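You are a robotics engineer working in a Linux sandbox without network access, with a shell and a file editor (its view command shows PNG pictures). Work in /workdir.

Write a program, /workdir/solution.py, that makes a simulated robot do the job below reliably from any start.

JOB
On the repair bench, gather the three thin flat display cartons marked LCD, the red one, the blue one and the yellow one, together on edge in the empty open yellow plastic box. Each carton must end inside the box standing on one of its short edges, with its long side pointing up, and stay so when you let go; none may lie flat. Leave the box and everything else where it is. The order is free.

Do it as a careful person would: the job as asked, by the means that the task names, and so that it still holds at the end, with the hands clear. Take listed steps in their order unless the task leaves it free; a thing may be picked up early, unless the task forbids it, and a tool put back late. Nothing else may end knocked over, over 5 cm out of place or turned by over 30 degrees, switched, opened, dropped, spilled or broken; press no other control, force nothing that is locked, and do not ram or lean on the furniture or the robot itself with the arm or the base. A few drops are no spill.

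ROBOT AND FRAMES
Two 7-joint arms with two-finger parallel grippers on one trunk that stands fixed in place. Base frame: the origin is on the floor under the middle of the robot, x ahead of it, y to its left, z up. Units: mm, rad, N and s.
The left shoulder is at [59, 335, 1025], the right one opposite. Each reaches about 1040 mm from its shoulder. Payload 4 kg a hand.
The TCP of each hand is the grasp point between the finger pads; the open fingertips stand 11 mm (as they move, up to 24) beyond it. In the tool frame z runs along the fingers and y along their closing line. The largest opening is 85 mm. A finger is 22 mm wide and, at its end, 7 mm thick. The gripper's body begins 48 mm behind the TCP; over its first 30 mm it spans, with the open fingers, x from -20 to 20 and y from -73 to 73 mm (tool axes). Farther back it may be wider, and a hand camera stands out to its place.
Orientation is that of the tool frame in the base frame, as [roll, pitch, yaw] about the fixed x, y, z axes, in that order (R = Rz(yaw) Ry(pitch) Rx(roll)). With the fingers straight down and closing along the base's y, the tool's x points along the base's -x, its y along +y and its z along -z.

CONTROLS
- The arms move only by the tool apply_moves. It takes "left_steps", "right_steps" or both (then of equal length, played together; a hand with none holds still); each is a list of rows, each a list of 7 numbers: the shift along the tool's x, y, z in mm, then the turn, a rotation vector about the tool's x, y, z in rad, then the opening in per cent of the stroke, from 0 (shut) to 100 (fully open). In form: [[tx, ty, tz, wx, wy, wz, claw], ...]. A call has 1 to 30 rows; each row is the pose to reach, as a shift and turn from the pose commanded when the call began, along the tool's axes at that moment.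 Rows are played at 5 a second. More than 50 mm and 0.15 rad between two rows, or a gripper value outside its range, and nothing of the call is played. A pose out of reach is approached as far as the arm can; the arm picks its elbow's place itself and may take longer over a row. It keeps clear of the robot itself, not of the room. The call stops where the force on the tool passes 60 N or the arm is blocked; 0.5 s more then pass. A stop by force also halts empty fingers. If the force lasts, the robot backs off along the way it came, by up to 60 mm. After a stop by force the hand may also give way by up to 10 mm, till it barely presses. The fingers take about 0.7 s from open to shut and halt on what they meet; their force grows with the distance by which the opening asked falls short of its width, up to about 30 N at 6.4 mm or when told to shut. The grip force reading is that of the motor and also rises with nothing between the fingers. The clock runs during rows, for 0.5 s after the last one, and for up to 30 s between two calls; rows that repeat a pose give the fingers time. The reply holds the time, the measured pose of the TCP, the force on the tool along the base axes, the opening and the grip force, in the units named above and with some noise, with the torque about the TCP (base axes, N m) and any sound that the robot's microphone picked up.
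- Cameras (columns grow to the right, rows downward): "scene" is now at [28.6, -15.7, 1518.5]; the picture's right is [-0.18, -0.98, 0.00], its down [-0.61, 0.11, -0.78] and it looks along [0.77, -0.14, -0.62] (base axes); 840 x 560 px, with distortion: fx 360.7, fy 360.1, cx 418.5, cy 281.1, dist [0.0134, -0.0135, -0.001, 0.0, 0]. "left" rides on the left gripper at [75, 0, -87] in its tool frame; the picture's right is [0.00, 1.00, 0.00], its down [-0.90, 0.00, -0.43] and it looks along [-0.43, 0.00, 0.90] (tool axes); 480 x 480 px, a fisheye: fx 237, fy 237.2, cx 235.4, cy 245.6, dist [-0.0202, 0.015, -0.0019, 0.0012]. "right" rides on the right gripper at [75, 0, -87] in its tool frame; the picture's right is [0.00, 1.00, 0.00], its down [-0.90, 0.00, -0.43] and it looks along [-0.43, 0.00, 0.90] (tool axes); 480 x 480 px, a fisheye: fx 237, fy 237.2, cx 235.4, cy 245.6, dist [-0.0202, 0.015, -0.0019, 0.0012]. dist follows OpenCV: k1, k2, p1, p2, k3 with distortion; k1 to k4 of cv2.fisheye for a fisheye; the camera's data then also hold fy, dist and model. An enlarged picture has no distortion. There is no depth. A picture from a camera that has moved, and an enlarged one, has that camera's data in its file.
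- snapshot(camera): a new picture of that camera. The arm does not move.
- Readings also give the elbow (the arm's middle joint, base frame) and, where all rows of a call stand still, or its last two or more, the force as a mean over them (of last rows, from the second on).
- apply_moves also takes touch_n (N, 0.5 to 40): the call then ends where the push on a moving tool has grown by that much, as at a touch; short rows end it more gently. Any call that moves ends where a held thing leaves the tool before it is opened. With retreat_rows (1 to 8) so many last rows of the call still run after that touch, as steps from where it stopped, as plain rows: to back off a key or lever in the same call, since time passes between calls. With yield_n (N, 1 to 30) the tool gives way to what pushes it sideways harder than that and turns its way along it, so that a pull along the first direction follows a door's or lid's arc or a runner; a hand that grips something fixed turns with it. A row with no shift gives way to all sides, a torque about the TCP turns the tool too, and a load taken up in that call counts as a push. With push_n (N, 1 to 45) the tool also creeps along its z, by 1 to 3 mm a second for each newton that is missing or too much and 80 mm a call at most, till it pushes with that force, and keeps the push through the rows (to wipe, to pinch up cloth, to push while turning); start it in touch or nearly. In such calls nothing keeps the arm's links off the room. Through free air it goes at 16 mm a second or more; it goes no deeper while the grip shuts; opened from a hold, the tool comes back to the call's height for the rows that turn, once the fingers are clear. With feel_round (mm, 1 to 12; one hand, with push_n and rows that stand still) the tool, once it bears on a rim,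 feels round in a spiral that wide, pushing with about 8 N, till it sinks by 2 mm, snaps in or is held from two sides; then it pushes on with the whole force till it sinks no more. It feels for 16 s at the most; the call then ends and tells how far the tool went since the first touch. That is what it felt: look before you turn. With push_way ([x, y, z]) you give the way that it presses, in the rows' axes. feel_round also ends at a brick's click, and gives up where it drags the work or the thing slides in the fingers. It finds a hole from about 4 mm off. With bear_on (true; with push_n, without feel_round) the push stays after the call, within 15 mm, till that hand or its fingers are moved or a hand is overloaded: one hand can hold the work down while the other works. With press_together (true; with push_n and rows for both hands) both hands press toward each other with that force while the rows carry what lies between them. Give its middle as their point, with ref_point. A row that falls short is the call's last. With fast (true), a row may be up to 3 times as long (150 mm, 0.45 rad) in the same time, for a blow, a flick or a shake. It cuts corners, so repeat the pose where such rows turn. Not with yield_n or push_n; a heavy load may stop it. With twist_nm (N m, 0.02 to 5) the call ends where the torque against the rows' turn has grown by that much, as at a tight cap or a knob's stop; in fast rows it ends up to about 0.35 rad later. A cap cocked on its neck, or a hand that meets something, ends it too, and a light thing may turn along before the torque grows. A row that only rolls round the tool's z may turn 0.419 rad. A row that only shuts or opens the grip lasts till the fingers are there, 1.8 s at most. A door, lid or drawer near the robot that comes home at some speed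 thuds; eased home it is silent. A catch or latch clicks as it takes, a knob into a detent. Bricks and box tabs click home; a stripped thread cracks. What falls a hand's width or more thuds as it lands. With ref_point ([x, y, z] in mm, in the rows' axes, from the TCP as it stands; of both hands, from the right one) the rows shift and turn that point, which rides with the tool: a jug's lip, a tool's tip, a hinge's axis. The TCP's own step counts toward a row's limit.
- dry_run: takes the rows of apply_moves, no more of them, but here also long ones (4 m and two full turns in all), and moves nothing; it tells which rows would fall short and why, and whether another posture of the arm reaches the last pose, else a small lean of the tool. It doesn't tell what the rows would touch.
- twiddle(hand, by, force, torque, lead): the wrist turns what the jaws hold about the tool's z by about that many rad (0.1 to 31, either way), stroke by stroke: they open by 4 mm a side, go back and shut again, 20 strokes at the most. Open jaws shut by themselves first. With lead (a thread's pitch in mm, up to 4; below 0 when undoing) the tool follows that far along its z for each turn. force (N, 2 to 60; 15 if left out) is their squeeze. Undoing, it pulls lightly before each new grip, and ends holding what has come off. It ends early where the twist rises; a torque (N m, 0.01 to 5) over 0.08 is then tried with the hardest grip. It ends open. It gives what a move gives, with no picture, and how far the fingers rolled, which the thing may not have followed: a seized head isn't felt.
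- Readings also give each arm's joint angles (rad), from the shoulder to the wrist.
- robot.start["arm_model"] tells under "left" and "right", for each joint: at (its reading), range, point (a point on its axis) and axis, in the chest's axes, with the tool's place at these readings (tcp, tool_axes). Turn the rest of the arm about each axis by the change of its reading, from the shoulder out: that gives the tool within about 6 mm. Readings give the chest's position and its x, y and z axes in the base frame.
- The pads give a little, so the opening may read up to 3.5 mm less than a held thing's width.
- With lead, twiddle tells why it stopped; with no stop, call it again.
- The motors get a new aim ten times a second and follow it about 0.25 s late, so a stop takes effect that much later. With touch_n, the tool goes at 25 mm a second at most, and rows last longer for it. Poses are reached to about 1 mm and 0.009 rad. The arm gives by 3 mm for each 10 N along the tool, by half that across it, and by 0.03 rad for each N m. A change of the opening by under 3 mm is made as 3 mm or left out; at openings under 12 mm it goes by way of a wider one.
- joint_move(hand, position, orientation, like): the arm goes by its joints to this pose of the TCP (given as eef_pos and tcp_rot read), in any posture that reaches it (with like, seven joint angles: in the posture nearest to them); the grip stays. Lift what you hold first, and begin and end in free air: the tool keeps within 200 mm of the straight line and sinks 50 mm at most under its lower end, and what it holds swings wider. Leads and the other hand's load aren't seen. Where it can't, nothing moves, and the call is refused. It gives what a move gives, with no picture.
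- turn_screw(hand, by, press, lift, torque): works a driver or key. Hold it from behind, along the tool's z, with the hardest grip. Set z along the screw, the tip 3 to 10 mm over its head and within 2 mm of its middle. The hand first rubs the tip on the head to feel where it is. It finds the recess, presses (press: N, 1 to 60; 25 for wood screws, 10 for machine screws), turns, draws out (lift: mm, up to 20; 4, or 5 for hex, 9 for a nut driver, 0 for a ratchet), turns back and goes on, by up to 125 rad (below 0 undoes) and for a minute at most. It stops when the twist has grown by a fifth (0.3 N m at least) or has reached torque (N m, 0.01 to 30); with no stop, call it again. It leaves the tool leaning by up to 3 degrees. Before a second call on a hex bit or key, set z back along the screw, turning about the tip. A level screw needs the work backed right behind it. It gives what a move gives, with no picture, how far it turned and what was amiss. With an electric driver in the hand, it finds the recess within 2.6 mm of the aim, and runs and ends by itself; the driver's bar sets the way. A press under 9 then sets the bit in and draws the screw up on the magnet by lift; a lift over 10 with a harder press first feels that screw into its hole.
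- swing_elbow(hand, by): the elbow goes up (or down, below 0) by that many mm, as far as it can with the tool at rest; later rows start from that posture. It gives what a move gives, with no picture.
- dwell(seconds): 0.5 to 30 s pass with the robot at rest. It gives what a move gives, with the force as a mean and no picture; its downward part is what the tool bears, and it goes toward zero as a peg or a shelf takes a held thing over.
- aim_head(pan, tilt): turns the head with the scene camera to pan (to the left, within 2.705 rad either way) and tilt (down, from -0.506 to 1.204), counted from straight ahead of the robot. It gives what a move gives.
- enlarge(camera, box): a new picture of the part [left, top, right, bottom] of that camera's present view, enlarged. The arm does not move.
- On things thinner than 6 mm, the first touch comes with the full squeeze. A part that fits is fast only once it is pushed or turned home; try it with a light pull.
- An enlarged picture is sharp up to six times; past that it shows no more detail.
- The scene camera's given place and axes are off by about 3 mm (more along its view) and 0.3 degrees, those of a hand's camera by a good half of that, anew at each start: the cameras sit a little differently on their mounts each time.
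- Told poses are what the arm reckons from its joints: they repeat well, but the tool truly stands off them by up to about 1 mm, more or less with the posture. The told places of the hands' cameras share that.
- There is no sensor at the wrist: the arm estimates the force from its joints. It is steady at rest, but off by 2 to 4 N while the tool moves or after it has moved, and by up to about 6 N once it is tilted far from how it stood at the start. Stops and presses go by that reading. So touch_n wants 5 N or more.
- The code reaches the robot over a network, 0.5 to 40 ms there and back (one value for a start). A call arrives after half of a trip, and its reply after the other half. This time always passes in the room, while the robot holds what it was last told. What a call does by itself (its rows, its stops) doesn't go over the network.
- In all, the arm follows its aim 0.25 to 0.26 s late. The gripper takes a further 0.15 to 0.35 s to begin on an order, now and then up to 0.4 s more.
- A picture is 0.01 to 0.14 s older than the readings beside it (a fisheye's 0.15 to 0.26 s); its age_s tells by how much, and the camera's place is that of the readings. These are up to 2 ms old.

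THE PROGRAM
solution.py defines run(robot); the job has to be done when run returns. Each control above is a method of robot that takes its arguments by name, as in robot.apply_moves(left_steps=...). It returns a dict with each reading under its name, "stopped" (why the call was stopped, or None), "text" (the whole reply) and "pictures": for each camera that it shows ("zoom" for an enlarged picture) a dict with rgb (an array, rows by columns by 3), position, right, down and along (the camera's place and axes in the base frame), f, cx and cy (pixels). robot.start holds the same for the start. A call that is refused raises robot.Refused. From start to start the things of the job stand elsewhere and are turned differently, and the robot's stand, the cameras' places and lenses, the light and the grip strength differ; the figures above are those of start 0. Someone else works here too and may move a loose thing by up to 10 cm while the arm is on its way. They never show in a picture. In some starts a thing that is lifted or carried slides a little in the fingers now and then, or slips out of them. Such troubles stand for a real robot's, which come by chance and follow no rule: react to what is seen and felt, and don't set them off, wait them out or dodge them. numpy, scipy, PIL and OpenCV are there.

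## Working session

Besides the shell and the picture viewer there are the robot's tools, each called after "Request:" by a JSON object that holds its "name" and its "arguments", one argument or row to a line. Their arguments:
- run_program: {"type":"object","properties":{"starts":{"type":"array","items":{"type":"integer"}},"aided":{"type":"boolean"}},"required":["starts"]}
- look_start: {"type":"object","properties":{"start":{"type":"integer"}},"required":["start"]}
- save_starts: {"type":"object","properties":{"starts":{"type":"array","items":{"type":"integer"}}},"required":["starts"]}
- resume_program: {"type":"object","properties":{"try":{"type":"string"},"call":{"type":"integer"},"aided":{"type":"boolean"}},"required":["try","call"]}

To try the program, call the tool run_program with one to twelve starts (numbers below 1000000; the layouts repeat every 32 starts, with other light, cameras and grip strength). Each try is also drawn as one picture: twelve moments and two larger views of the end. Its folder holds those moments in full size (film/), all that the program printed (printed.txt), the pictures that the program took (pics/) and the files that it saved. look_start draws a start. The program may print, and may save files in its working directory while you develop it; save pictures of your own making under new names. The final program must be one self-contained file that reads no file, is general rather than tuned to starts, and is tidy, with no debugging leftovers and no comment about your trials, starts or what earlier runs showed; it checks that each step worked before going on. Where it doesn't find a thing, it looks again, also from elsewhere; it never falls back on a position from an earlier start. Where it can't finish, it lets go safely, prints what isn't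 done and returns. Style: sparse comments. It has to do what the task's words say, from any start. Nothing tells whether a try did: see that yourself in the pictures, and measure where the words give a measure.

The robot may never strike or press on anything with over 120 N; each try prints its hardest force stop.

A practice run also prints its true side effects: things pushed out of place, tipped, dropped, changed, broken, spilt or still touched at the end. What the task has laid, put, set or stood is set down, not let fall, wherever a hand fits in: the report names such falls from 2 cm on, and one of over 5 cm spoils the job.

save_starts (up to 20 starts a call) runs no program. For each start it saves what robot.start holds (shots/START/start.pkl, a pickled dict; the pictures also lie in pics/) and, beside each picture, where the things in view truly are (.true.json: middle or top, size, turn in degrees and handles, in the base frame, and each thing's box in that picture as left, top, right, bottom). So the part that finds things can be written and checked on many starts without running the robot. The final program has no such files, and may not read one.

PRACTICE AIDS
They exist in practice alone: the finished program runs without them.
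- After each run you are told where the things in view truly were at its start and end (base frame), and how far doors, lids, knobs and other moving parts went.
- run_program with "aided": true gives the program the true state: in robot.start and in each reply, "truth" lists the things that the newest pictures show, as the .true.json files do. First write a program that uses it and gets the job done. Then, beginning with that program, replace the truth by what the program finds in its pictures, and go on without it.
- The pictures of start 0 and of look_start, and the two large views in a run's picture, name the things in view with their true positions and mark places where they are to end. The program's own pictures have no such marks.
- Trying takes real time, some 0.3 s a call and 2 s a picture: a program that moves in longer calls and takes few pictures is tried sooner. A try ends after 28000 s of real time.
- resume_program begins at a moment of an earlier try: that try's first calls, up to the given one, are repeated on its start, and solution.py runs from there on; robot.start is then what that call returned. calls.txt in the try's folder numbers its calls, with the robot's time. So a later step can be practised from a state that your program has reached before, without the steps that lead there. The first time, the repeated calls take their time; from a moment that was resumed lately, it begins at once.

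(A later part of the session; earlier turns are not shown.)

```bash
cd /workdir/dev; cat p2_vis.py; cat lg.sh; ls /workdir; ls /workdir/* -d | tail -5
```

```text
# ---------------------------------------------------------------- vision

COARSE = edge_samples((4, 7, 1), 0.15)
FINE = edge_samples((14, 24, 4), 0.1)
DEPTH_SLACK = 4.0


class View:
    """An undistorted picture with its camera, and the robot's parts that may block it."""

    def __init__(self, name, picture, forward, blockers):
        self.name, self.blockers = name, blockers
        self.axes = np.array([picture["right"], picture["down"], picture["along"]], float)
        self.eye = np.array(picture["position"], float) + forward * self.axes[2]
        self.f, self.centre = picture["f"], np.array([picture["cx"], picture["cy"]], float)
        self.rgb = cv2.GaussianBlur(picture["rgb"].astype(np.float32), (0, 0), 0.9)
        self.size = np.array(self.rgb.shape[1::-1])
        self.rgb *= self.white_balance()
        self.masks = {}

    def project(self, points):
        d = (points - self.eye) @ self.axes.T
        return self.centre + self.f * d[..., :2] / np.maximum(d[..., 2:], 1.0)

    def inside(self, uv, border=2):
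        return ((uv >= border) & (uv <= self.size - 1 - border)).all(-1)

    def sample(self, image, uv):
        return map_coordinates(image, [uv[..., 1], uv[..., 0]], order=1, mode="nearest")

    def white_balance(self):
        """Gains that turn the bench top grey."""
        x, y = np.meshgrid(np.arange(650, 1050, 8.0), np.arange(-650, 650, 8.0))
        uv = self.project(np.stack([x.ravel(), y.ravel(), np.full(x.size, BENCH_Z)], -1))
        u, v = uv[self.inside(uv)].astype(int).T
        px = self.rgb[v, u]
        px = px[(px[:, 2] > 0.5 * px[:, 0]) & (px[:, 2] < 1.08 * px[:, 0]) & (px[:, 1] > 0.72 * px[:, 0])
                & (px[:, 0] > 70)]
        gains = np.array([1.0, 1.09, 1.3])
        if len(px) > 40:
            px = px[px[:, 2] >= np.median(px[:, 2])]
            gains = np.median(px[:, :1] / px, axis=0)
        return gains.astype(np.float32)

    def mask(self, colour):
        """Per pixel, from 0 to 1, how much it has this colour."""
        if colour not in self.masks:
            r, g, b = np.moveaxis(self.rgb, -1, 0)
            top = self.rgb.max(-1) + 12
            if colour == "red":
                m = (r - g - 1.2 * np.maximum(g - b, 0)) / top / 0.72
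            elif colour == "yellow":
                m = (np.minimum(r, g) - b - 1.2 * np.maximum(r - g - 0.15 * top, 0)) / top / 0.6
            else:
                m = (b - g - 2.5 * np.maximum(g - r - 0.78 * (b - g), 0)) / top / 0.4
            m = np.clip(2 * m - 0.5, 0, 1).astype(np.float32)
            m[binary_erosion(binary_fill_holes(m > 0.4), iterations=2)] = 1  # print and labels
            self.masks[colour] = m
        return self.masks[colour]

    def fade(self, colour, pose, half):
        """Let a solid of the same colour count for little in the mask."""
        hull = cv2.convexHull(np.rint(self.project(pose.apply(SIGNS * (half + 1)))).astype(np.int32))
        cv2.fillConvexPoly(self.mask(colour), hull, 0.22)

    def hidden(self, points, solids, alike=()):
        """Which points lie behind the robot or a solid, or in front of a solid of their colour."""
        ray = points - self.eye
        reach = norm(ray)
        ray = ray / reach[:, None]
        to = self.blockers[:, :3] - self.eye
        t = ray @ to.T
        near = (to ** 2).sum(1) - t ** 2 < (self.blockers[:, 3] + 2) ** 2
        hit = (near & (t > 0) & (t < reach[:, None] + 4)).any(1)
        for i, (pose, half) in enumerate([*solids, *alike]):
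            o, d = (self.eye - pose.p) @ pose.R, ray @ pose.R + 1e-9
            a, b = (-half - 1.5 - o) / d, (half + 1.5 - o) / d
            enter, leave = np.minimum(a, b).max(1), np.maximum(a, b).min(1)
            hit |= (enter < leave) & (enter > 0) & ((enter < reach - 8) | (i >= len(solids)))
        return hit

    def outline(self, p, R, half, samples):
        """For N cuboids: edge points, their pixels, outward normals and outline weights."""
        unit, axis = samples
        points = p[:, None] + (unit * half) @ R.transpose(0, 2, 1)
        eye = ((self.eye - p)[:, None] @ R)
        facing = (eye * unit > half) & (np.arange(3) != axis[:, None])
        uv = self.project(points)
        tangent = self.project(points + R.transpose(0, 2, 1)[:, axis]) - uv
        length = norm(tangent) + 1e-9
        normal = tangent[..., ::-1] * [1, -1] / length[..., None]
        normal *= np.sign((normal * (uv - self.project(p)[:, None])).sum(-1))[..., None]
        weight = (facing.sum(-1) == 1) * length * half[axis] / np.bincount(axis)[axis]
        if half is BOX:  # its upright edges are rounded, and a label covers one end
            weight = weight * ((axis == 1) | (axis == 0) & (unit[:, 2] > 0))
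        return points, uv, normal, weight


def match(view, colour, half, p, R):
    """How well the outlines of N cuboids part this colour from its surroundings, up to 1."""
    _, uv, normal, weight = view.outline(p, R, half, COARSE)
    mask = view.mask(colour)

    def at(px):
        u, v = np.moveaxis(np.clip(px, 0, view.size - 1).astype(int), -1, 0)
        return mask[v, u]

    band = normal * (6 * view.f / norm(p - view.eye))[:, None, None]
    middle = view.project(p)[:, None]
    score = 0.7 * at(uv - band) + 0.3 * at((uv + middle) / 2) - at(uv + band)
    return (score * weight * view.inside(uv)).sum(1) / (weight.sum(1) + 1e-9)


def outline_edges(view, colour, half, pose, solids, alike, reach):
    """Visible outline points, their normals, and how many pixels out the colour really ends."""
    points, uv, normal, weight = (a[0] for a in view.outline(pose.p[None], pose.R[None], half, FINE))
    keep = (weight > 0) & view.inside(uv, 5) & ((points - view.eye) @ view.axes[2] > 20)
    keep[keep] = ~view.hidden(points[keep], solids, alike)
    points, uv, normal = points[keep], uv[keep], normal[keep]
    if len(points) == 0:
        return points, normal, np.zeros(0), np.zeros(0, bool), np.zeros(0)
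    scale = view.f / ((points - view.eye) @ view.axes[2])
    span = int(min(reach * np.median(scale), 70)) + 3
    steps = np.arange(-span - 6, span + 7)
    line = uv[:, None] + normal[:, None] * steps[:, None]
    profile = np.cumsum(view.sample(view.mask(colour), line), axis=1)
    drop = (2 * profile[:, 4:-4] - profile[:, :-8] - profile[:, 8:])[:, 2:-2] / 4
    where = steps[6:-6] + 0.5
    rows = np.arange(len(points))
    best = (drop * (1 - 0.35 * np.abs(where) / span) + 1e-3 * np.sign(where)).argmax(1)
    found = (drop[rows, best] > 0.3) & view.inside(line[rows, best + 6], 3)
    fine = where[best][:, None] + np.arange(-3, 3.1, 0.5)
    line = uv[:, None] + normal[:, None] * fine[..., None]
    rgb = np.stack([view.sample(view.rgb[..., i], line) for i in range(3)], -1)
    slope = norm(rgb[:, 2:] - rgb[:, :-2])
    slope = np.maximum(slope - 0.7 * slope.max(1, keepdims=True), 0) + 1e-6
    return points, normal, (slope * fine[:, 1:-1]).sum(1) / slope.sum(1), found, scale


class Sighting:
    """A fitted pose, the share of the visible outline that agrees, and how loose the fit is."""

    def __init__(self, pose, share, count, spread, forward):
        self.pose, self.share, self.count, self.spread, self.forward = pose, share, count, spread, forward

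    def good(self, share=0.6, spread=4.0):
        return self.share >= share and self.count >= 18 and self.spread <= spread


def fit(views, colour, half, pose, free, solids=(), alike=(), reaches=(22, 14, 8, 5, 3, 3), least_slack=0.3):
    """Fit a cuboid's outline. free holds its possible motions as rows (shift, turn about its middle)."""
    n, lever = len(free), 80.0
    prior = np.r_[np.full(n, 1 / 60.0), np.ones(4 * len(views))]
    state = np.zeros(len(prior))
    for reach in reaches:
        rows, misses, seen = [np.zeros((0, len(prior)))], [np.zeros(0)], 0
        for i, view in enumerate(views):
            points, normal, offset, found, scale = outline_edges(view, colour, half, pose, solids, alike, reach)
            seen += len(points)
            if not found.any():
                continue
            points, normal, offset, scale = points[found], normal[found], offset[found], scale[found]

            def outward(shift):
                return ((view.project(points + shift) - view.project(points)) * normal).sum(1) / scale

            J = np.zeros((len(points), len(prior)))
            for k, motion in enumerate(free):
                J[:, k] = outward(motion[:3] + np.cross(motion[3:], points - pose.p) / lever)
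            # each camera may sit a little off its told place, and blur may widen an outline
            slack = 1.0 + 0.006 * norm(pose.p - view.eye) if len(views) > 1 else least_slack
            J[:, n + 4 * i:n + 4 * i + 4] = np.column_stack(
                [DEPTH_SLACK * outward(-view.axes[2]), normal * slack, 0.5 / scale])
            rows.append(J)
            misses.append(offset / scale - J[:, n:] @ state[n:])
        J, miss = np.vstack(rows), np.concatenate(misses)
        step = np.zeros(len(prior))
        for width in (reach / 2, reach / 3, reach / 4, reach / 4):
            w = 0.4 / (1 + ((miss - J @ step) / max(width, 1.2)) ** 2) ** 2
            H = J.T @ (J * w[:, None]) + np.diag(prior ** 2)
            step = np.linalg.solve(H, J.T @ (w * miss) - prior ** 2 * state)
        state += step
        motion = step[:n] @ free
        pose = Pose(pose.p + motion[:3], rot(motion[3:] / lever) @ pose.R)
    count = int((np.abs(miss - J @ step) < 2.0).sum())
    spread = np.sqrt(np.linalg.eigvalsh(np.linalg.inv(H)[:n, :n]).max())
    return Sighting(pose, count / max(seen, 1), count, spread, DEPTH_SLACK * state[n])


def in_plane(normal):
    """The motions of a thing that keeps to a plane."""
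    a = np.cross(normal, UP if abs(normal[2]) < 0.7 else [1.0, 0, 0])
    a /= norm(a)
    return np.array([[*a, 0, 0, 0], [*np.cross(normal, a), 0, 0, 0], [0, 0, 0, *normal]])


ON_BENCH, ANY_WAY = in_plane(UP), np.eye(6)
FLAT, UPRIGHT = np.eye(3), rot([np.pi / 2, 0, 0])
SQUARE = [FLAT, UPRIGHT, rot_y(np.pi / 2)]
LEANING = ([rot([sign * a, 0, 0]) for sign in (-1, 1) for a in np.radians([12, 27, 42, 57, 72])]
           + [rot_y(sign * a) for sign in (-1, 1) for a in np.radians([20, 45, 68])]
           + [rot_y(sign * a) @ UPRIGHT for sign in (-1, 1) for a in np.radians([18, 38, 58, 74])])


def search(views, colour, half, rests, area, solids=(), keep=4):
    """The likeliest poses of a cuboid that rests on the bench within area (x0, x1, y0, y1)."""
    x, y = np.meshgrid(np.arange(area[0], area[1], 7.0), np.arange(area[2], area[3], 7.0))
    blob = cv2.blur(views[0].mask(colour), (15, 15))
    found = []
    for rest in rests:
        p = np.stack([x.ravel(), y.ravel(), np.full(x.size, BENCH_Z + np.abs(rest[2]) @ half)], -1)
        uv = views[0].project(p)
        p = p[views[0].inside(uv) & (views[0].sample(blob, uv) > 0.2) & (distance(p, solids) > 8)]
        if len(p) == 0:
            continue
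        for yaw in np.arange(0, np.pi, np.pi / 20):
            R = np.broadcast_to(rot_z(yaw) @ rest, (len(p), 3, 3))
            score = np.mean([match(view, colour, half, p, R) for view in views], axis=0)
            found += [(score[i], Pose(p[i], R[0])) for i in np.argsort(-score)[:2]]
    poses = []
    for score, pose in sorted(found, key=lambda s: -s[0]):
        if score > 0.15 and len(poses) < keep and not any(apart(pose, o, half) < 25 for o in poses):
            poses.append(pose)
    return poses


def best_fit(views, colour, half, guesses, free, solids, alike, share):
    """Of the fits from these guesses, the one that explains outline and area best; or None."""
    def merit(s):
        return s.share + np.mean([match(view, colour, half, s.pose.p[None], s.pose.R[None])[0] for view in views])

    found = [fit(views, colour, half, guess, free, solids, alike) for guess in guesses]
    return max((s for s in found if s.good(share, 8.0)), key=merit, default=None)


def apart(a, b, half):
    """The farthest that a corner of one cuboid is from the corners of the other."""
    return norm(a.apply(SIGNS * half)[:, None] - b.apply(SIGNS * half)).min(1).max()


def find_edge(view, guess, reach, solids=()):
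    """The bench's front edge as a pose on it whose x points into the bench; None if unclear."""
    along, across = np.arange(-640, 641, 8.0), np.arange(-reach - 5, reach + 5.1, 1.0)
    line = guess.p + along[:, None] * guess.R[:, 1]
    uv = view.project(line[:, None] + across[:, None] * guess.R[:, 0])
    keep = view.inside(uv).all(1) & ~view.hidden(line, solids)
    if keep.sum() < 10:
        return None
    along = along[keep]
    pale = np.log(view.sample(view.rgb.min(-1), uv[keep]) + 15)
    rise = np.clip(sum(pale[:, 5 + k:pale.shape[1] - 5 + k] * np.sign(k) for k in range(-5, 6)) / 5, 0, 1.2)
    across, rows, mid = across[5:-5], np.arange(len(along)), along.mean()

    def along_line(offset, slope):
        return np.clip(np.rint(offset + slope * (along - mid) + reach), 0, len(across) - 1).astype(int)

    slopes = np.linspace(-1, 1, 41) * min(0.12, reach / 600)
    _, offset, slope = max((rise[rows, along_line(o, s)].mean(), o, s) for o in across[::2] for s in slopes)
    window = np.clip(along_line(offset, slope)[:, None] + np.arange(-4, 5), 0, len(across) - 1)
    sharp = np.gradient(pale, axis=1)[:, 5:-5][rows[:, None], window]
    sharp = np.maximum(sharp - 0.6 * sharp.max(1, keepdims=True), 0) + 1e-9
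    x = (sharp * across[window]).sum(1) / sharp.sum(1)
    ok = rise[rows[:, None], window].max(1) > 0.3
    for limit in (4, 2, 1.5):
        use = ok & (np.abs(x - offset - slope * (along - mid)) < limit)
        if use.sum() < max(8, 0.35 * len(along)):
            return None
        d = along[use] - mid
        A = np.column_stack([np.ones(len(d)), d])
        offset, slope = np.linalg.solve(A.T @ A + np.diag([0, 2e4]), A.T @ x[use])
    p = guess.p + offset * guess.R[:, 0] + mid * guess.R[:, 1]
    R = rot_z(-np.arctan(slope)) @ guess.R
    return Pose(p - R[:, 1] * p[1] / R[1, 1], R)


def find_clutter(view, edge, solids):
    """Points of the bench's front strip that something unknown covers, such as a lead."""
    x, y = np.meshgrid(np.arange(12, FREE_STRIP + 20, 2.0), np.arange(-680, 680, 2.0))
    points = edge.apply(np.stack([x, y, np.full(x.shape, 3.0)], -1))
    uv = view.project(points)
    top, low = view.sample(view.rgb.max(-1), uv), view.sample(view.rgb.min(-1), uv)
    odd = ((top < 0.4 * np.median(top)) | (low < 0.55 * top)) & view.inside(uv)
    odd[odd] = ~view.hidden(points[odd], (), [(pose, half + 12) for pose, half in solids])
    _, labels, stats, _ = cv2.connectedComponentsWithStats(odd.astype(np.uint8))
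    long = stats[:, [cv2.CC_STAT_WIDTH, cv2.CC_STAT_HEIGHT]].max(1) > 20
    points = points[odd & long[labels]]
    return np.unique(np.rint(points / [8, 8, 1]), axis=0) * [8, 8, 1]
#!/bin/bash
# lg.sh run from to : calls from..to of a log, trimmed
awk -v a=$2 -v b=$3 '/^[0-9]+ /{n=$1} n>=a&&n<=b' /workdir/runs/$1/log.txt | grep -v "^[0-9]* dwell$\|^[0-9]* enlarge" | sed 's/ up2 tilt 0.0//g; s/apply_moves/am/; s/joint_move/jm/; s/stopped in row/row/' | { [ -z "$4" ] && sed 's/ q\[[^]]*\]//; s/ F\[[^]]*\]//' || cat; } | cut -c1-200
dev
lay.py
pics
runs
shots
solution.py
start0
/workdir/pics
/workdir/runs
/workdir/shots
/workdir/solution.py
/workdir/start0
```

```bash
cd /workdir/dev; cat p9_dev.py; cat rp.py; cat sm.sh; cat ed.py
```

```text
# ---------------------------------------------------------------- dev only
import pickle, time, traceback
np.set_printoptions(precision=1, suppress=True, linewidth=200)
_LOG = []
_REC = []
_TRUTH = [None]


def _fmt(a):
    if isinstance(a, Sighting):
        return "[%s share %.2f n %d spread %.1f fwd %.1f]" % (_fmt(a.pose), a.share, a.count, a.spread, a.forward)
    if isinstance(a, Pose):
        k = int(np.abs(a.R[2]).argmax())
        ax = a.R[:, 0] if k else a.R[:, 1]
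        return "%s yaw %.1f up%d tilt %.1f" % (a.p, (np.degrees(np.arctan2(ax[1], ax[0])) + 90) % 180 - 90, k, np.degrees(np.arccos(min(1, abs(a.R[2, k])))))
    if isinstance(a, Job):
        return "edge %s box %s | %s | clutter %d" % (_fmt(a.edge), _fmt(a.box), " | ".join(c + " " + _fmt(p) for c, p in a.cartons.items()), len(a.clutter))
    if isinstance(a, (float, np.floating)):
        return "%.2f" % a
    if isinstance(a, tuple):
        return "(" + ", ".join(map(_fmt, a)) + ")"
    return str(a)


def note(*a):
    if any(isinstance(x, Sighting) and x.count == 0 for x in a):
        return
    _LOG.append("   # " + " ".join(map(_fmt, a)))


def _truth(reply):
    out = []
    for t in reply.get("truth", []):
        if t["name"] == "display carton":
            out.append("C%s y%.0f t%s" % ([int(v) for v in t["centre"]], (t["yaw"] + 90) % 180 - 90, t.get("tilt")))
        elif t["name"] == "dead cell box":
            out.append("B%s y%.0f" % ([int(v) for v in t["top"]], (t["yaw"] + 90) % 180 - 90))
    return out


class _Spy:
    def __init__(self, robot):
        self.robot, self.start, self.Refused = robot, robot.start, robot.Refused
        self.n, self.seen, self.clock = 0, set(), time.process_time()
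        _REC.append(("start", {}, self.pack(robot.start)))

    def pack(self, reply):
        r = dict(reply)
        r["pictures"] = {k: dict(p, rgb=cv2.imencode(".png", p["rgb"])[1]) for k, p in reply.get("pictures", {}).items()}
        return r

    def __getattr__(self, name):
        def call(**k):
            self.n += 1
            cpu = time.process_time() - self.clock
            try:
                r = getattr(self.robot, name)(**k)
            except self.Refused as why:
                _REC.append((name, k, str(why)))
                _LOG.append("%d %s REFUSED %s" % (self.n, name, why))
                raise
            _REC.append((name, k, self.pack(r)))
            hand = k.get("hand") or ("left" if "left_steps" in k else "right" if "right_steps" in k else None)
            line = "%d %s" % (self.n, name) + (" (cpu %.1f)" % cpu if cpu > 1.5 else "")
            if name == "enlarge":
                line += " %s %s" % (k["camera"], k["box"])
            if hand:
                rows = k.get(hand + "_steps")
                line += " %s%s%s t%.0f p%s F%s op%.1f q%s" % (
                    hand[0], len(rows) if rows else "", "".join(" %s=%s" % (o, k[o]) for o in ("touch_n", "push_n") if o in k), r["time_s"],
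                    np.array(r[hand + "_eef_pos"]), np.array(r[hand + "_contact_force"]), r[hand + "_opening"], np.array(r[hand + "_joint angles"]))
            if r.get("stopped"):
                line += " STOP " + str(r["stopped"]).split("; the commanded")[0].replace("the force on the tool changed by as much as was asked", "touch")
            line += "".join(" SHORT %s" % v for key, v in r.items() if "out of reach" in key)
            line += "".join(" SOUND %s" % v for key, v in r.items() if "sound" in key or "hear" in key)
            now = _truth(r)
            new = [t for t in now if t not in self.seen]
            self.seen.update(now)
            _LOG.append(line + ("\n      T " + " ".join(new) if new else ""))
            self.clock = time.process_time()
            return r
        return call


_run = run


def run(robot):
    t = time.time()
    spy = _Spy(robot)
    try:
        _run(spy)
    except Exception:
        _LOG.append(traceback.format_exc())
        print(traceback.format_exc()[-600:])
    print("calls", spy.n, "real %.0f s" % (time.time() - t))
    open("log.txt", "w").write("\n".join(_LOG) + "\n")
    pickle.dump(_REC, open("rec.pkl", "wb"))
import pickle,sys,time,glob,types
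exec(''.join(open('/workdir/dev/'+f).read() for f in ('p1_geom.py','p2_vis.py','p3_plan.py','p4_rig.py','p5_job.py','p9_dev.py')))
def note(*a): pass
def load(d): return pickle.load(open(f'/workdir/runs/{d}/rec.pkl','rb'))
def unpack(p): return dict(p,rgb=cv2.imdecode(p['rgb'],1))
def state(R,n):
    return next(r for _,_,r in R[n::-1] if isinstance(r,dict) and 'left_eef_pos' in r)
def view_at(R,n,forward=0.):
    rig=Rig(types.SimpleNamespace(start=state(R,n)));cam=R[n][1]['camera'];p=unpack(R[n][2]['pictures']['zoom'])
    v=View(cam,p,forward,rig.blockers(cam));v.raw=p['rgb'];return v,rig
def truths(R,n):
    box=None;cs=[]
    for t in R[n][2].get('truth',[]):
        if t['name']=='dead cell box':box=Pose(np.array(t['top'])+[0,0,31],rot_z(np.radians(t['yaw'])))
        if t['name']=='display carton':cs.append(Pose(t['centre'],rot_z(np.radians(t['yaw']))@(UPRIGHT if abs(t['tilt']-90)<20 else FLAT)))
    return box,cs
def draw(v,items,K=1):
    im=cv2.resize(v.raw,None,fx=K,fy=K).copy()
    for pose,half,c in items:
        P=v.project(pose.apply(SIGNS*half))
        for i,j in itertools.combinations(range(8),2):
            if np.abs(SIGNS[i]-SIGNS[j]).sum()==2:cv2.line(im,tuple(((P[i]+.5)*K).astype(int)),tuple(((P[j]+.5)*K).astype(int)),c,1)
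    return im
def save(ims,cols=3,size=None,f='/tmp/a.png'):
    h=size or max(i.shape[0] for i in ims);ims=[cv2.resize(i,(int(i.shape[1]*h/i.shape[0]),h),interpolation=cv2.INTER_AREA) for i in ims]
    rows=[np.hstack(ims[i:i+cols]) for i in range(0,len(ims),cols)];w=max(r.shape[1] for r in rows)
    cv2.imwrite(f,np.vstack([np.pad(r,((0,0),(0,w-r.shape[1]),(0,0))) for r in rows])[...,::-1])
#!/bin/bash
# sm.sh prefix : one line per run with grips, landings, troubles
cd /workdir/runs
for d in $1_*; do echo -n "$d: "; grep -E "# held|# land|TROUBLE|left the tool|SOUND|# drag|# pull|# travel|SHORT|# fallen|FORCED" $d/log.txt | sed -E 's/.*# held ([a-z])[a-z]+ .*share 0?([0-9.]+) n.*\(\[ *(-?[0-9]+)[0-9.]* +(-?[0-9]+).*\], ([0-9]+).*/\1\2[\3,\4,\5]/; s/.*# land /L/; s/.*# drag \(.*/D/; s/.*# drag None/Dnone/; s/.*# pull.*/P/; s/.*# travel /T/; s/.*p(\[[^]]*\]).*left the tool.*/OUT\1/; s/.*SOUND/S/; s/.*SHORT.*/SHORT/; s/.*# fallen ([a-z])[a-z]+ .*up([0-9]) tilt ([0-9]+).*share 0?([0-9.]+).*/F\1(up\2,\3,\4)/; s/ *# //' | cut -c1-60 | tr '\n' ' ' | cut -c1-900; echo; done
def sub(f,a,b,n=1):
    s=open(f).read();assert s.count(a)>=1,(f,a);open(f,'w').write(s.replace(a,b) if n==0 else s.replace(a,b,n))
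def between(f,a,b,new):
    s=open(f).read();i=s.index(a);j=s.index(b,i) if b else len(s);open(f,'w').write(s[:i]+new+s[j:])
```

```bash
cd /workdir/runs; for r in 013_start32 013_start2; do echo == $r; grep -nE "# box|# inspect box|# survey|# land|TROUBLE|T .*B\[|# held" $r/log.txt | sed -E 's/ up2 tilt 0.0//g; s/edge .* box /box /' | cut -c1-170 | head -60; done
```

```text
== 013_start32
2:      T C[827, 148, 812] y69 t0 B[854, -45, 804] y71 C[904, -350, 812] y66 t0 C[886, 446, 812] y-19 t0
11:   # survey box [859.6 -38.8 835. ] yaw 71.2 | red [832.6 155.4 812. ] yaw 68.6 | yellow [895.8 456.4 812. ] yaw -19.4 | blue [ 904.1 -343.6  812. ] yaw 65.5 | clutter
16:   # inspect box [[851.5 -44.4 835. ] yaw 71.5 share 1.00 n 72 spread 0.5 fwd -5.1]
22:   # box ['left'] [[848.6 -45.6 835. ] yaw 71.5 share 0.92 n 33 spread 3.8 fwd -0.0]
43:   # box ['left'] [[854.1 -48.3 835. ] yaw 71.4 share 0.89 n 51 spread 1.8 fwd -4.2]
62:   # held red [[777.9 144.6 812.6] yaw 67.5 up2 tilt 0.2 share 0.79 n 127 spread 3.9 fwd 0.0] ([-25.7  56.6  -0. ], 56.42)
70:   # held red [[889.3  87.9 898.3] yaw -17.3 up1 tilt 0.3 share 0.76 n 140 spread 3.2 fwd -0.2] ([-26.8  57.3  -0. ], 56.35)
77:   # held red [[889.7  88.  988.7] yaw -17.3 up1 tilt 0.2 share 0.75 n 165 spread 3.1 fwd -0.0] ([-27.2  57.6  -0. ], 56.28)
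81:   # box ['scene', 'left', 'right'] [[853.8 -41.6 835. ] yaw 71.4 share 0.84 n 132 spread 3.3 fwd -1.4]
87:   # held red [[867.4 -50.6 988.3] yaw -17.4 up1 tilt 0.2 share 0.81 n 166 spread 3.1 fwd 0.1] ([-27.1  57.5  -0. ], 56.25)
91:   # box ['scene', 'left', 'right'] [[853.4 -43.5 835. ] yaw 71.3 share 0.78 n 96 spread 2.8 fwd 0.0]
98:   # land -2.62
111:   # box ['scene'] [[860.3 -39.1 835. ] yaw 71.3 share 0.91 n 52 spread 1.5 fwd -1.1]
112:   # survey box [851.5 -44.4 835. ] yaw 71.5 | red [868. -50. 889.] yaw -17.5 up1 tilt 0.0 | yellow [895.8 456.1 812. ] yaw -19.3 | blue [ 904.2 -343.5  812. ] yaw 65
118:   # box ['right'] [[854.6 -41.4 835. ] yaw 71.5 share 0.87 n 52 spread 2.8 fwd -4.3]
138:   # box ['right'] [[854.7 -41.9 835. ] yaw 71.3 share 1.00 n 31 spread 2.2 fwd -0.8]
156:   # held blue [[ 782.5 -350.6  812.6] yaw 65.2 up2 tilt 0.3 share 0.94 n 213 spread 3.2 fwd -2.0] ([-29.  60.   0.], 56.42)
164:   # held blue [[ 889.4 -205.5  899.7] yaw -17.2 up1 tilt 0.2 share 0.89 n 118 spread 3.6 fwd -0.3] ([-30.1  58.7   0. ], 56.25)
171:   # held blue [[ 889.5 -205.3  990.6] yaw -17.2 up1 tilt 0.2 share 0.89 n 156 spread 3.3 fwd -0.4] ([-29.5  57.9   0. ], 56.17)
175:   # box ['scene', 'left', 'right'] [[854.8 -45.7 835. ] yaw 71.3 share 0.69 n 83 spread 3.3 fwd 0.0]
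183:   # held blue [[803.9 -76.3 988.6] yaw -17.7 up1 tilt 0.4 share 0.92 n 147 spread 3.2 fwd -0.1] ([-28.6  57.5   0. ], 56.28)
188:   # box ['scene', 'left', 'right'] [[855.2 -45.9 835. ] yaw 71.5 share 0.65 n 72 spread 3.0 fwd 0.1]
190:   # box ['scene'] [[853.8 -37.6 835. ] yaw 71.4 share 0.97 n 37 spread 60.0 fwd -2.3]
194:   # box ['scene', 'left', 'right'] [[829.2 -58.7 835. ] yaw -18.9 share 0.60 n 59 spread 3.2 fwd 0.1]
196:   # box ['scene'] [[834.7 -53.5 835. ] yaw -19.0 share 0.85 n 29 spread 1.3 fwd 0.0]
202:   # held blue [[ 799.9 -110.5  989.4] yaw -17.8 up1 tilt 0.2 share 0.91 n 161 spread 3.2 fwd -0.2] ([-28.5  57.    0. ], 56.19)
206:   # box ['scene', 'left', 'right'] [[829.4 -59.  835. ] yaw -18.9 share 0.49 n 51 spread 3.4 fwd 0.1]
208:   # box ['scene'] [[834.8 -53.5 835. ] yaw -18.8 share 0.86 n 32 spread 1.3 fwd 0.0]
216:   # held blue [[ 800.3 -109.9  954.5] yaw -17.2 up1 tilt 0.2 share 0.93 n 158 spread 3.2 fwd -0.2] ([-28.6  57.3   0. ], 56.21)
222:   # held blue [[ 799.8 -110.1  954.4] yaw -17.3 up1 tilt 0.2 share 0.93 n 158 spread 3.2 fwd -0.2] ([-28.7  57.4   0. ], 56.58)
223:   # land 65.46
229:   # held blue [[ 800.2 -110.2  978.3] yaw -17.2 up1 tilt 0.3 share 0.92 n 158 spread 3.2 fwd -0.2] ([-28.9  57.5   0. ], 56.62)
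233:   # box ['scene', 'left', 'right'] [[829.1 -59.3 835. ] yaw -18.4 share 0.56 n 52 spread 3.4 fwd 0.1]
235:   # box ['scene'] [[834.6 -53.5 835. ] yaw -18.8 share 0.86 n 30 spread 1.3 fwd 0.0]
241:   # held blue [[ 799.5 -109.5  989.2] yaw -17.8 up1 tilt 0.3 share 0.92 n 161 spread 3.2 fwd -0.2] ([-28.8  57.8   0. ], 56.58)
245:   # box ['scene', 'left', 'right'] [[828.9 -58.8 835. ] yaw -18.8 share 0.52 n 54 spread 3.4 fwd 0.1]
247:   # box ['scene'] [[834.7 -53.4 835. ] yaw -18.8 share 0.86 n 32 spread 1.3 fwd 0.0]
254:   # held blue [[ 800.  -110.6  954.6] yaw -17.2 up1 tilt 0.3 share 0.93 n 157 spread 3.2 fwd -0.2] ([-28.5  57.5  -0. ], 56.54)
260:   # held blue [[ 799.5 -110.7  954.5] yaw -17.2 up1 tilt 0.2 share 0.94 n 157 spread 3.2 fwd -0.2] ([-28.6  57.3  -0. ], 56.89)
261:   # land 65.49
268:   # held blue [[ 799.8 -110.8  978.9] yaw -17.2 up1 tilt 0.2 share 0.93 n 157 spread 3.2 fwd -0.2] ([-29.2  57.2  -0. ], 57.02)
269:   # TROUBLE the blue carton does not go into the box
273:   # held blue [[ 799.8 -110.8  978.8] yaw -17.2 up1 tilt 0.2 share 0.93 n 157 spread 3.2 fwd -0.2] ([-29.2  57.3  -0. ], 57.03)
280:   # held blue [[ 889.6 -233.5  912.7] yaw -0.4 up1 tilt 0.3 share 0.92 n 151 spread 3.5 fwd -0.5] ([-29.9  58.2  -0. ], 56.87)
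287:   # land -1.64
299:   # box ['scene'] [[835.5 -53.2 835. ] yaw -18.7 share 0.60 n 33 spread 1.8 fwd 0.0]
304:   # survey box [861.2 -39.5 835. ] yaw 71.4 | red [868. -50. 889.] yaw -17.5 up1 tilt 0.0 | yellow [896.  456.7 812. ] yaw -19.4 | blue [ 888.  -232.4  885. ] yaw -0
309:   # inspect box [[851.8 -44.2 835. ] yaw 71.5 share 1.00 n 56 spread 0.6 fwd -3.7]
315:   # box ['left'] [[852.5 -47.  835. ] yaw 72.7 share 0.93 n 25 spread 6.8 fwd 0.0]
353:   # held yellow [[781.4 447.9 812.4] yaw -51.6 up2 tilt 0.2 share 0.95 n 209 spread 3.3 fwd 0.5] ([-25.4  62.9   0. ], 55.91)
361:   # held yellow [[888.7  90.4 897.9] yaw -17.5 up1 tilt 0.2 share 0.78 n 135 spread 3.2 fwd -0.4] ([-25.5  62.7   0. ], 56.19)
367:   # held yellow [[888.9  90.6 988.9] yaw -17.6 up1 tilt 0.3 share 0.87 n 175 spread 3.0 fwd -0.6] ([-25.7  62.8   0. ], 56.22)
371:   # box ['scene', 'left', 'right'] [[853.6 -41.6 835. ] yaw 71.4 share 0.80 n 97 spread 3.3 fwd -1.3]
379:   # held yellow [[834.2   9.1 989. ] yaw -17.3 up1 tilt 0.1 share 0.83 n 95 spread 3.7 fwd 0.4] ([-26.2  63.    0. ], 56.06)
383:   # box ['scene', 'left', 'right'] [[853.8 -42.5 835. ] yaw 71.4 share 0.75 n 83 spread 2.9 fwd 0.0]
390:   # land -2.36
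403:   # box ['scene'] [[861.8 -39.6 835. ] yaw 71.2 share 0.83 n 35 spread 2.1 fwd -1.2]
408:   # survey box [851.8 -44.2 835. ] yaw 71.5 | red [868. -50. 889.] yaw -17.5 up1 tilt 0.0 | yellow [833.1   9.8 889. ] yaw -17.5 up1 tilt 0.0 | blue [ 888.1 -232.3  
417:   # box ['right'] [[854.2 -41.8 835. ] yaw 70.8 share 0.89 n 47 spread 2.0 fwd -2.6]
435:   # held blue [[ 889.8 -234.1  883.2] yaw 0.0 up1 tilt 0.1 share 0.92 n 150 spread 3.5 fwd -0.6] ([-27.9  55.5   0. ], 56.36)
== 013_start2
2:      T C[789, 157, 812] y83 t0 B[864, -77, 804] y65 C[806, -421, 812] y30 t0 C[856, 328, 812] y19 t0
10:   # survey box [879.4 -74.1 835. ] yaw 65.3 | red [802.  163.4 812. ] yaw 83.1 | yellow [870.7 336.6 812. ] yaw 19.1 | blue [ 815.4 -421.3  812. ] yaw 30.3 | clutter 
15:   # inspect box [[862.9 -76.3 835. ] yaw 64.7 share 0.99 n 72 spread 0.5 fwd -3.6]
21:   # box ['left'] [[859.6 -77.2 835. ] yaw 64.5 share 0.94 n 32 spread 5.1 fwd -0.0]
40:   # box ['left'] [[864.3 -80.2 835. ] yaw 64.5 share 0.87 n 33 spread 2.2 fwd -4.3]
61:   # box ['left'] [[866.1 -80.  835. ] yaw 64.6 share 0.93 n 50 spread 2.3 fwd -3.9]
80:   # held red [[728.9 138.2 812.9] yaw 83.2 up2 tilt 0.2 share 0.81 n 179 spread 3.4 fwd -0.5] ([-26.9  59.2   0. ], 56.61)
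88:   # held red [[870.2  80.2 892.2] yaw -24.5 up1 tilt 9.6 share 0.76 n 161 spread 3.3 fwd -1.1] ([-25.4  62.   -0. ], 66.09)
94:   # held red [[869.6  79.4 988.7] yaw -24.6 up1 tilt 0.1 share 0.77 n 174 spread 3.3 fwd -1.4] ([-25.2  63.   -0. ], 65.96)
99:   # box ['scene', 'left', 'right'] [[865.  -74.9 835. ] yaw 64.8 share 0.84 n 135 spread 3.5 fwd 0.2]
105:   # held red [[881.6 -84.4 989.9] yaw -24.5 up1 tilt 0.2 share 0.82 n 164 spread 3.2 fwd -0.8] ([-24.9  61.7  -0. ], 65.99)
109:   # box ['scene', 'left', 'right'] [[875.7 -71.4 835. ] yaw 65.0 share 0.93 n 99 spread 5.1 fwd -1.1]
116:   # land 5.23
131:   # box ['scene'] [[879.2 -74.3 835. ] yaw 64.8 share 0.89 n 50 spread 1.3 fwd -1.0]
132:   # survey box [862.9 -76.3 835. ] yaw 64.7 | red [880.9 -84.9 889. ] yaw -24.5 up1 tilt 0.0 | yellow [870.3 336.5 812. ] yaw 19.0 | blue [ 815.2 -420.9  812. ] yaw 
138:   # box ['right'] [[866.5 -78.8 835. ] yaw 64.7 share 0.93 n 57 spread 3.2 fwd -0.4]
158:   # box ['right'] [[862.7 -76.8 835. ] yaw 64.2 share 0.92 n 12 spread 60.0 fwd -0.0]
177:   # held blue [[ 728.5 -491.8  813.1] yaw 45.2 up2 tilt 0.2 share 0.96 n 215 spread 3.3 fwd -2.8] ([-29.1  61.   -0. ], 55.96)
185:   # held blue [[ 839.6 -222.8  900.8] yaw -24.6 up1 tilt 0.6 share 0.89 n 130 spread 3.6 fwd -0.2] ([-28.7  59.3  -0. ], 55.65)
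191:   # held blue [[ 840.3 -222.6  990.6] yaw -24.5 up1 tilt 0.2 share 0.89 n 160 spread 3.3 fwd -0.1] ([-29.   58.2  -0. ], 55.59)
195:   # box ['scene', 'left', 'right'] [[865.7 -79.4 835. ] yaw 64.1 share 0.57 n 69 spread 3.5 fwd 0.2]
197:   # box ['scene'] [[877.5 -73.9 835. ] yaw 65.1 share 1.00 n 56 spread 1.3 fwd -0.2]
203:   # held blue [[ 811.4 -102.6  989.1] yaw -24.5 up1 tilt 0.3 share 0.91 n 144 spread 3.2 fwd -0.0] ([-28.3  57.9  -0. ], 55.44)
207:   # box ['scene', 'left', 'right'] [[864.7 -80.4 835. ] yaw 64.6 share 0.61 n 70 spread 3.0 fwd 0.0]
209:   # box ['scene'] [[866.4 -69.  835. ] yaw 64.9 share 0.93 n 37 spread 60.0 fwd -0.8]
213:   # box ['scene', 'left', 'right'] [[837.5 -89.4 835. ] yaw -25.9 share 0.30 n 32 spread 3.6 fwd 0.0]
215:   # box ['scene'] [[851.4 -84.4 835. ] yaw -25.0 share 0.85 n 29 spread 1.3 fwd 0.0]
221:   # held blue [[ 810.1 -137.5  988.2] yaw -24.6 up1 tilt 0.2 share 0.86 n 151 spread 3.3 fwd -0.1] ([-28.4  59.1  -0. ], 55.64)
225:   # box ['scene', 'left', 'right'] [[837.8 -89.5 835. ] yaw -24.8 share 0.23 n 25 spread 3.9 fwd 0.0]
227:   # box ['scene'] [[851.8 -84.3 835. ] yaw -24.5 share 0.86 n 32 spread 1.3 fwd 0.0]
235:   # held blue [[ 810.5 -137.7  955.6] yaw -24.5 up1 tilt 0.1 share 0.88 n 151 spread 3.3 fwd -0.1] ([-28.2  57.4  -0. ], 55.88)
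241:   # held blue [[ 810.2 -137.6  955.3] yaw -24.7 up1 tilt 0.1 share 0.89 n 150 spread 3.3 fwd -0.1] ([-28.7  57.7  -0. ], 56.30)
242:   # land 66.28
249:   # held blue [[ 810.1 -137.9  978.7] yaw -24.6 up1 tilt 0.6 share 0.87 n 151 spread 3.3 fwd -0.1] ([-28.7  58.8  -0. ], 56.32)
253:   # box ['scene', 'left', 'right'] [[835.3 -88.1 835. ] yaw -25.1 share 0.30 n 28 spread 3.9 fwd 0.0]
255:   # box ['scene'] [[851.4 -84.4 835. ] yaw -25.0 share 0.86 n 30 spread 1.3 fwd 0.0]
261:   # held blue [[ 809.9 -137.6  988.6] yaw -24.2 up1 tilt 0.2 share 0.86 n 151 spread 3.3 fwd -0.1] ([-28.7  59.   -0. ], 56.39)
266:   # box ['scene', 'left', 'right'] [[835.8 -88.5 835. ] yaw -25.2 share 0.25 n 26 spread 3.9 fwd 0.0]
268:   # box ['scene'] [[851.6 -84.3 835. ] yaw -24.7 share 0.86 n 31 spread 1.3 fwd 0.0]
275:   # held blue [[ 810.4 -137.4  954.4] yaw -24.7 up1 tilt 0.2 share 0.88 n 149 spread 3.3 fwd -0.1] ([-28.4  58.4  -0. ], 56.63)
280:   # held blue [[ 810.1 -137.   954.6] yaw -24.6 up1 tilt 0.4 share 0.89 n 147 spread 3.3 fwd -0.1] ([-28.6  58.   -0. ], 57.24)
281:   # land 65.79
288:   # held blue [[ 810.3 -136.8  978.8] yaw -24.7 up1 tilt 0.7 share 0.85 n 147 spread 3.3 fwd -0.1] ([-28.4  58.2  -0. ], 57.17)
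289:   # TROUBLE the blue carton does not go into the box
293:   # held blue [[ 810.3 -136.8  978.9] yaw -24.7 up1 tilt 0.7 share 0.85 n 147 spread 3.3 fwd -0.1] ([-28.4  58.1  -0. ], 57.18)
299:   # held blue [[ 852.2 -273.8  914.3] yaw 0.1 up1 tilt 0.1 share 0.95 n 178 spread 3.3 fwd -1.0] ([-29.4  58.2  -0. ], 57.08)
306:   # land -0.48
319:   # box ['scene'] [[851.6 -83.5 835. ] yaw -24.4 share 0.63 n 34 spread 1.4 fwd -0.3]
324:   # survey box [851.6 -83.5 835. ] yaw -24.4 | red [880.9 -84.9 889. ] yaw -24.5 up1 tilt 0.0 | yellow [870.5 336.5 812. ] yaw 19.0 | blue [ 851.7 -275.5  885. ] yaw
329:   # inspect box [[865.1 -76.4 835. ] yaw 64.7 share 1.00 n 59 spread 0.6 fwd -3.4]
335:   # box ['left'] [[860.  -71.3 835. ] yaw 62.9 share 0.77 n 36 spread 4.0 fwd 1.2]
355:   # box ['left'] [[859.8 -77.8 835. ] yaw 63.9 share 0.96 n 24 spread 6.8 fwd -0.0]
375:   # box ['left'] [[863.5 -79.7 835. ] yaw 63.6 share 1.00 n 24 spread 60.0 fwd 0.0]
395:   # held yellow [[726.7 258.3 813. ] yaw 50.3 up2 tilt 0.2 share 0.73 n 161 spread 3.1 fwd -0.7] ([-27.9  53.9   0. ], 64.55)
403:   # held yellow [[852.   89.1 898. ] yaw -24.4 up1 tilt 0.5 share 0.89 n 168 spread 3.3 fwd 0.1] ([-26.7  54.7   0. ], 64.06)
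409:   # held yellow [[853.   90.1 989. ] yaw -24.4 up1 tilt 0.3 share 0.84 n 195 spread 3.2 fwd -1.0] ([-27.1  55.3   0. ], 64.07)
413:   # box ['scene', 'left', 'right'] [[865.4 -75.1 835. ] yaw 65.0 share 0.76 n 91 spread 3.5 fwd 0.2]
419:   # held yellow [[853.5 -22.1 988. ] yaw -24.6 up1 tilt 0.3 share 0.89 n 109 spread 3.7 fwd -0.2] ([-28.3  55.4   0. ], 63.91)
423:   # box ['scene', 'left', 'right'] [[870.8 -76.6 835. ] yaw 65.0 share 0.85 n 78 spread 4.7 fwd -1.2]
430:   # land -1.52
```

```bash
cd /workdir/dev; cat p4_rig.py; ./lg.sh 013_start32 183 196; awk '/^[0-9]+ /{n=$1} n>=183&&n<=196' ../runs/013_start32/log.txt | grep enlarge
```

```text
# ---------------------------------------------------------------- the robot

class Rig:
    """The robot, with moves given as tool poses in the base frame."""

    def __init__(self, robot):
        self.robot, self.now = robot, robot.start
        self.claw = {hand: STROKE for hand in SIDE}
        self.forward = {"scene": 0.0, "left": 0.0, "right": 0.0}
        self.head = None

    def call(self, name, **arguments):
        try:
            reply = getattr(self.robot, name)(**arguments)
        except self.robot.Refused as why:
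            raise Trouble(f"{name} was refused: {why}")
        if "left_eef_pos" in reply:
            self.now = reply
        return reply

    def tool(self, hand):
        return Pose(self.now[f"{hand}_eef_pos"], Rotation.from_euler("xyz", self.now[f"{hand}_tcp_rot"]).as_matrix())

    def joints(self, hand):
        return np.array(self.now[f"{hand}_joint angles"])

    def opening(self, hand):
        return self.now[f"{hand}_opening"]

    def holds(self, hand):
        return self.claw[hand] == 0 and 18 < self.opening(hand) < 27

    def follow(self, hand, poses, shift=32.0, turn=0.1, hold=0, **options):
        """Go through the poses; returns the reason if the move was stopped."""
        way = [self.tool(hand)]
        for pose in poses:
            way += way[-1].steps_to(pose, shift, turn)
        way = way[1:] + way[-1:] * hold
        for part in np.array_split(np.array(way), -(-len(way) // 30)):
            back = self.tool(hand).inv()
            rows = [[*step.p, *rotvec(step.R), 100 * self.claw[hand] / STROKE] for step in (back @ p for p in part)]
            if "push_n" in options:
                options["push_way"] = (back.R @ -UP).tolist()
            stopped = self.call("apply_moves", **{f"{hand}_steps": np.array(rows).tolist()}, **options)["stopped"]
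            if stopped:
                return stopped
        return None

    def move(self, hand, poses, **options):
        """Follow the poses through free air and make sure that the tool has arrived."""
        stopped = self.follow(hand, poses, **options)
        if not stopped and norm(self.tool(hand).p - poses[-1].p) > 4:
            stopped = self.follow(hand, poses[-1:], **options)
        if stopped or norm(self.tool(hand).p - poses[-1].p) > 8:
            raise Trouble(f"the {hand} hand did not get through ({stopped or 'out of reach'})")

    def grip(self, hand, opening, wait=4):
        self.claw[hand] = opening
        self.call("apply_moves", **{f"{hand}_steps": [[0, 0, 0, 0, 0, 0, 100 * opening / STROKE]] * wait})

    def swing(self, hand, goal, joints):
        """A move by the joints, in pieces short enough to keep near a straight line."""
        start = self.joints(hand)
        way = np.array([tool.p for tool in joint_path(hand, start, joints)])
        line = np.linspace(way[0], way[-1], len(way))
        if norm(way - line).max() > 140 or way[:, 2].min() < line[:, 2].min() - 30:
            middle = (start + joints) / 2
            self.swing(hand, tool_at(hand, middle), middle)
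        reply = self.call("joint_move", hand=hand, position=goal.p.tolist(), like=joints.tolist(),
                          orientation=Rotation.from_matrix(goal.R).as_euler("xyz").tolist())
        if reply["stopped"] or norm(self.tool(hand).p - goal.p) > 15:
            raise Trouble(f"the {hand} arm did not get through ({reply['stopped']})")

    def aim_head(self):
        self.call("aim_head", pan=0.0, tilt=0.72)
        self.head = self.call("snapshot", camera="scene")["pictures"]["scene"]

    def blockers(self, camera):
        spheres = []
        for hand in SIDE:
            tool = self.tool(hand)
            own = hand_spheres(round(self.opening(hand)))
            own = own[(own[:, 0] < 40) & (own[:, 2] > -100)] if hand == camera else own
            spheres.append(np.column_stack([tool.apply(own[:, :3]), own[:, 3]]))
            elbow = self.now[f"{hand}_elbow"]
            for end in () if hand == camera else (shoulder(hand), backed(tool, HAND).p):
                spheres.append(np.column_stack([np.linspace(elbow, end, 10), np.full(10, 58)]))
        return np.vstack(spheres)

    def look_all(self, points):
        return [self.look(camera, points) for camera in ("scene", "left", "right")]

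    def look(self, camera, points):
        """An enlarged view of the part of a camera's picture that holds these points."""
        if camera == "scene":
            head = self.head
            d = (points - head["position"]) @ np.array([head["right"], head["down"], head["along"]]).T
            uv, size = head["f"] * d[:, :2] / d[:, 2:] + [head["cx"], head["cy"]], head["rgb"].shape[1::-1]
            low, high = uv.min(0) - 8, uv.max(0) + 8
        else:
            d = (self.tool(camera).inv().apply(points) - LENS) @ LENS_AXES.T
            off = norm(d[:, :2]) + 1e-9
            uv, size = 240 + 237 * d[:, :2] * (np.arctan2(off, d[:, 2]) / off)[:, None], (480, 480)
            half = np.clip(np.ptp(uv, axis=0).max() / 2 + 10, 45, 170)
            middle = np.clip((uv.min(0) + uv.max(0)) / 2, half, 480 - half)
            low, high = middle - half, middle + half
        box = np.r_[np.clip(low, 0, np.subtract(size, 40)), np.clip(high, 40, size)]
        picture = self.call("enlarge", camera=camera, box=[int(v) for v in box])["pictures"]["zoom"]
        return View(camera, picture, self.forward[camera], self.blockers(camera))
183 jm r t210 p[ 729.4 -399.   998.8] op33.2
184 jm r t214 p[ 519.5 -540.2 1090. ] op33.2
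   # stood red [[870.8 -47.6 889. ] yaw -17.8 up1 tilt 0.0 share 0.73 n 151 spread 4.3 fwd -0.1]
   # box ['scene'] [[835.5 -53.2 835. ] yaw -18.7 share 0.60 n 33 spread 1.8 fwd 0.0]
   # fallen blue [[ 888.  -232.4  885.2] yaw -0.5 up1 tilt 0.4 share 0.88 n 190 spread 4.1 fwd 0.7]
   # survey edge [749.5   0.  800. ] yaw 0.0 box [861.2 -39.5 835. ] yaw 71.4 | red [868. -50. 889.] yaw -17.5 up1 tilt 0.0 | yellow [896.  456.7 812. ] yaw -19.4 | blue [ 888.  -232.4  885. ] yaw -0.
193 jm (cpu 6.7) l t227 p[651.4 344.8 998. ] op33.2
194 jm l t232 p[ 789.8   -6.8 1019.9] op33.2
   # inspect box [[851.8 -44.2 835. ] yaw 71.5 share 1.00 n 56 spread 0.6 fwd -3.7]
186 enlarge scene [376, 190, 501, 326]
187 enlarge left [281, 129, 396, 244]
188 enlarge right [103, 134, 227, 258]
189 enlarge scene [114, 199, 722, 361]
190 enlarge scene [414, 173, 635, 329]
191 enlarge left [265, 102, 426, 263]
192 enlarge right [100, 105, 341, 346]
196 enlarge left [117, 105, 389, 377]
```

```bash
cd /workdir/dev; sed -n 170,196p ../runs/013_start32/log.txt | cut -c1-170; sed -n 192,196p ../runs/013_start2/log.txt | cut -c1-170;  sed -n 203,208p ../runs/013_start2/log.txt | cut -c1-170
```

```text
      T C[887, -204, 992] y-17 t90
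   # held blue [[ 889.5 -205.3  990.6] yaw -17.2 up1 tilt 0.2 share 0.89 n 156 spread 3.3 fwd -0.4] ([-29.5  57.9   0. ], 56.17)
109 enlarge scene [368, 209, 495, 337]
110 enlarge left [271, 141, 392, 262]
111 enlarge right [9, 232, 256, 480]
   # box ['scene', 'left', 'right'] [[854.8 -45.7 835. ] yaw 71.3 up2 tilt 0.0 share 0.69 n 83 spread 3.3 fwd 0.0]
112 apply_moves r7 t173 p[ 776.4  -67.3 1045.9] F[-0.2 -1.5  2.4] op23.2 q[ 0.2  1.  -1.1  1.2 -1.3 -1.4  1.5]
      T C[803, -76, 989] y-17 t90
113 enlarge scene [419, 165, 484, 296]
      T C[803, -75, 990] y-18 t90
114 enlarge left [304, 106, 407, 209]
      T C[802, -75, 990] y-18 t90
115 enlarge right [88, 88, 391, 392]
   # held blue [[803.9 -76.3 988.6] yaw -17.7 up1 tilt 0.4 share 0.92 n 147 spread 3.2 fwd -0.1] ([-28.6  57.5   0. ], 56.28)
116 enlarge scene [368, 209, 495, 337]
      T C[803, -76, 989] y-18 t90
117 enlarge left [271, 141, 392, 262]
118 enlarge right [91, 188, 311, 408]
   # box ['scene', 'left', 'right'] [[855.2 -45.9 835. ] yaw 71.5 up2 tilt 0.0 share 0.65 n 72 spread 3.0 fwd 0.1]
119 enlarge scene [303, 157, 543, 404]
   # box ['scene'] [[853.8 -37.6 835. ] yaw 71.4 up2 tilt 0.0 share 0.97 n 37 spread 60.0 fwd -2.3]
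120 enlarge scene [367, 214, 506, 339]
121 enlarge left [273, 141, 397, 265]
122 enlarge right [86, 175, 340, 429]
   # box ['scene', 'left', 'right'] [[829.2 -58.7 835. ] yaw -18.9 up2 tilt 0.0 share 0.60 n 59 spread 3.2 fwd 0.1]
123 enlarge scene [302, 161, 556, 406]
   # box ['scene'] [[834.7 -53.5 835. ] yaw -19.0 up2 tilt 0.0 share 0.85 n 29 spread 1.3 fwd 0.0]
119 enlarge scene [383, 215, 498, 329]
120 enlarge left [277, 141, 392, 255]
121 enlarge right [13, 230, 253, 470]
   # box ['scene', 'left', 'right'] [[865.7 -79.4 835. ] yaw 64.1 up2 tilt 0.0 share 0.57 n 69 spread 3.5 fwd 0.2]
122 enlarge scene [328, 170, 542, 387]
   # held blue [[ 811.4 -102.6  989.1] yaw -24.5 up1 tilt 0.3 share 0.91 n 144 spread 3.2 fwd -0.0] ([-28.3  57.9  -0. ], 55.44)
127 enlarge scene [383, 215, 498, 329]
128 enlarge left [278, 141, 392, 255]
129 enlarge right [91, 186, 310, 405]
   # box ['scene', 'left', 'right'] [[864.7 -80.4 835. ] yaw 64.6 up2 tilt 0.0 share 0.61 n 70 spread 3.0 fwd 0.0]
130 enlarge scene [328, 170, 542, 387]
```

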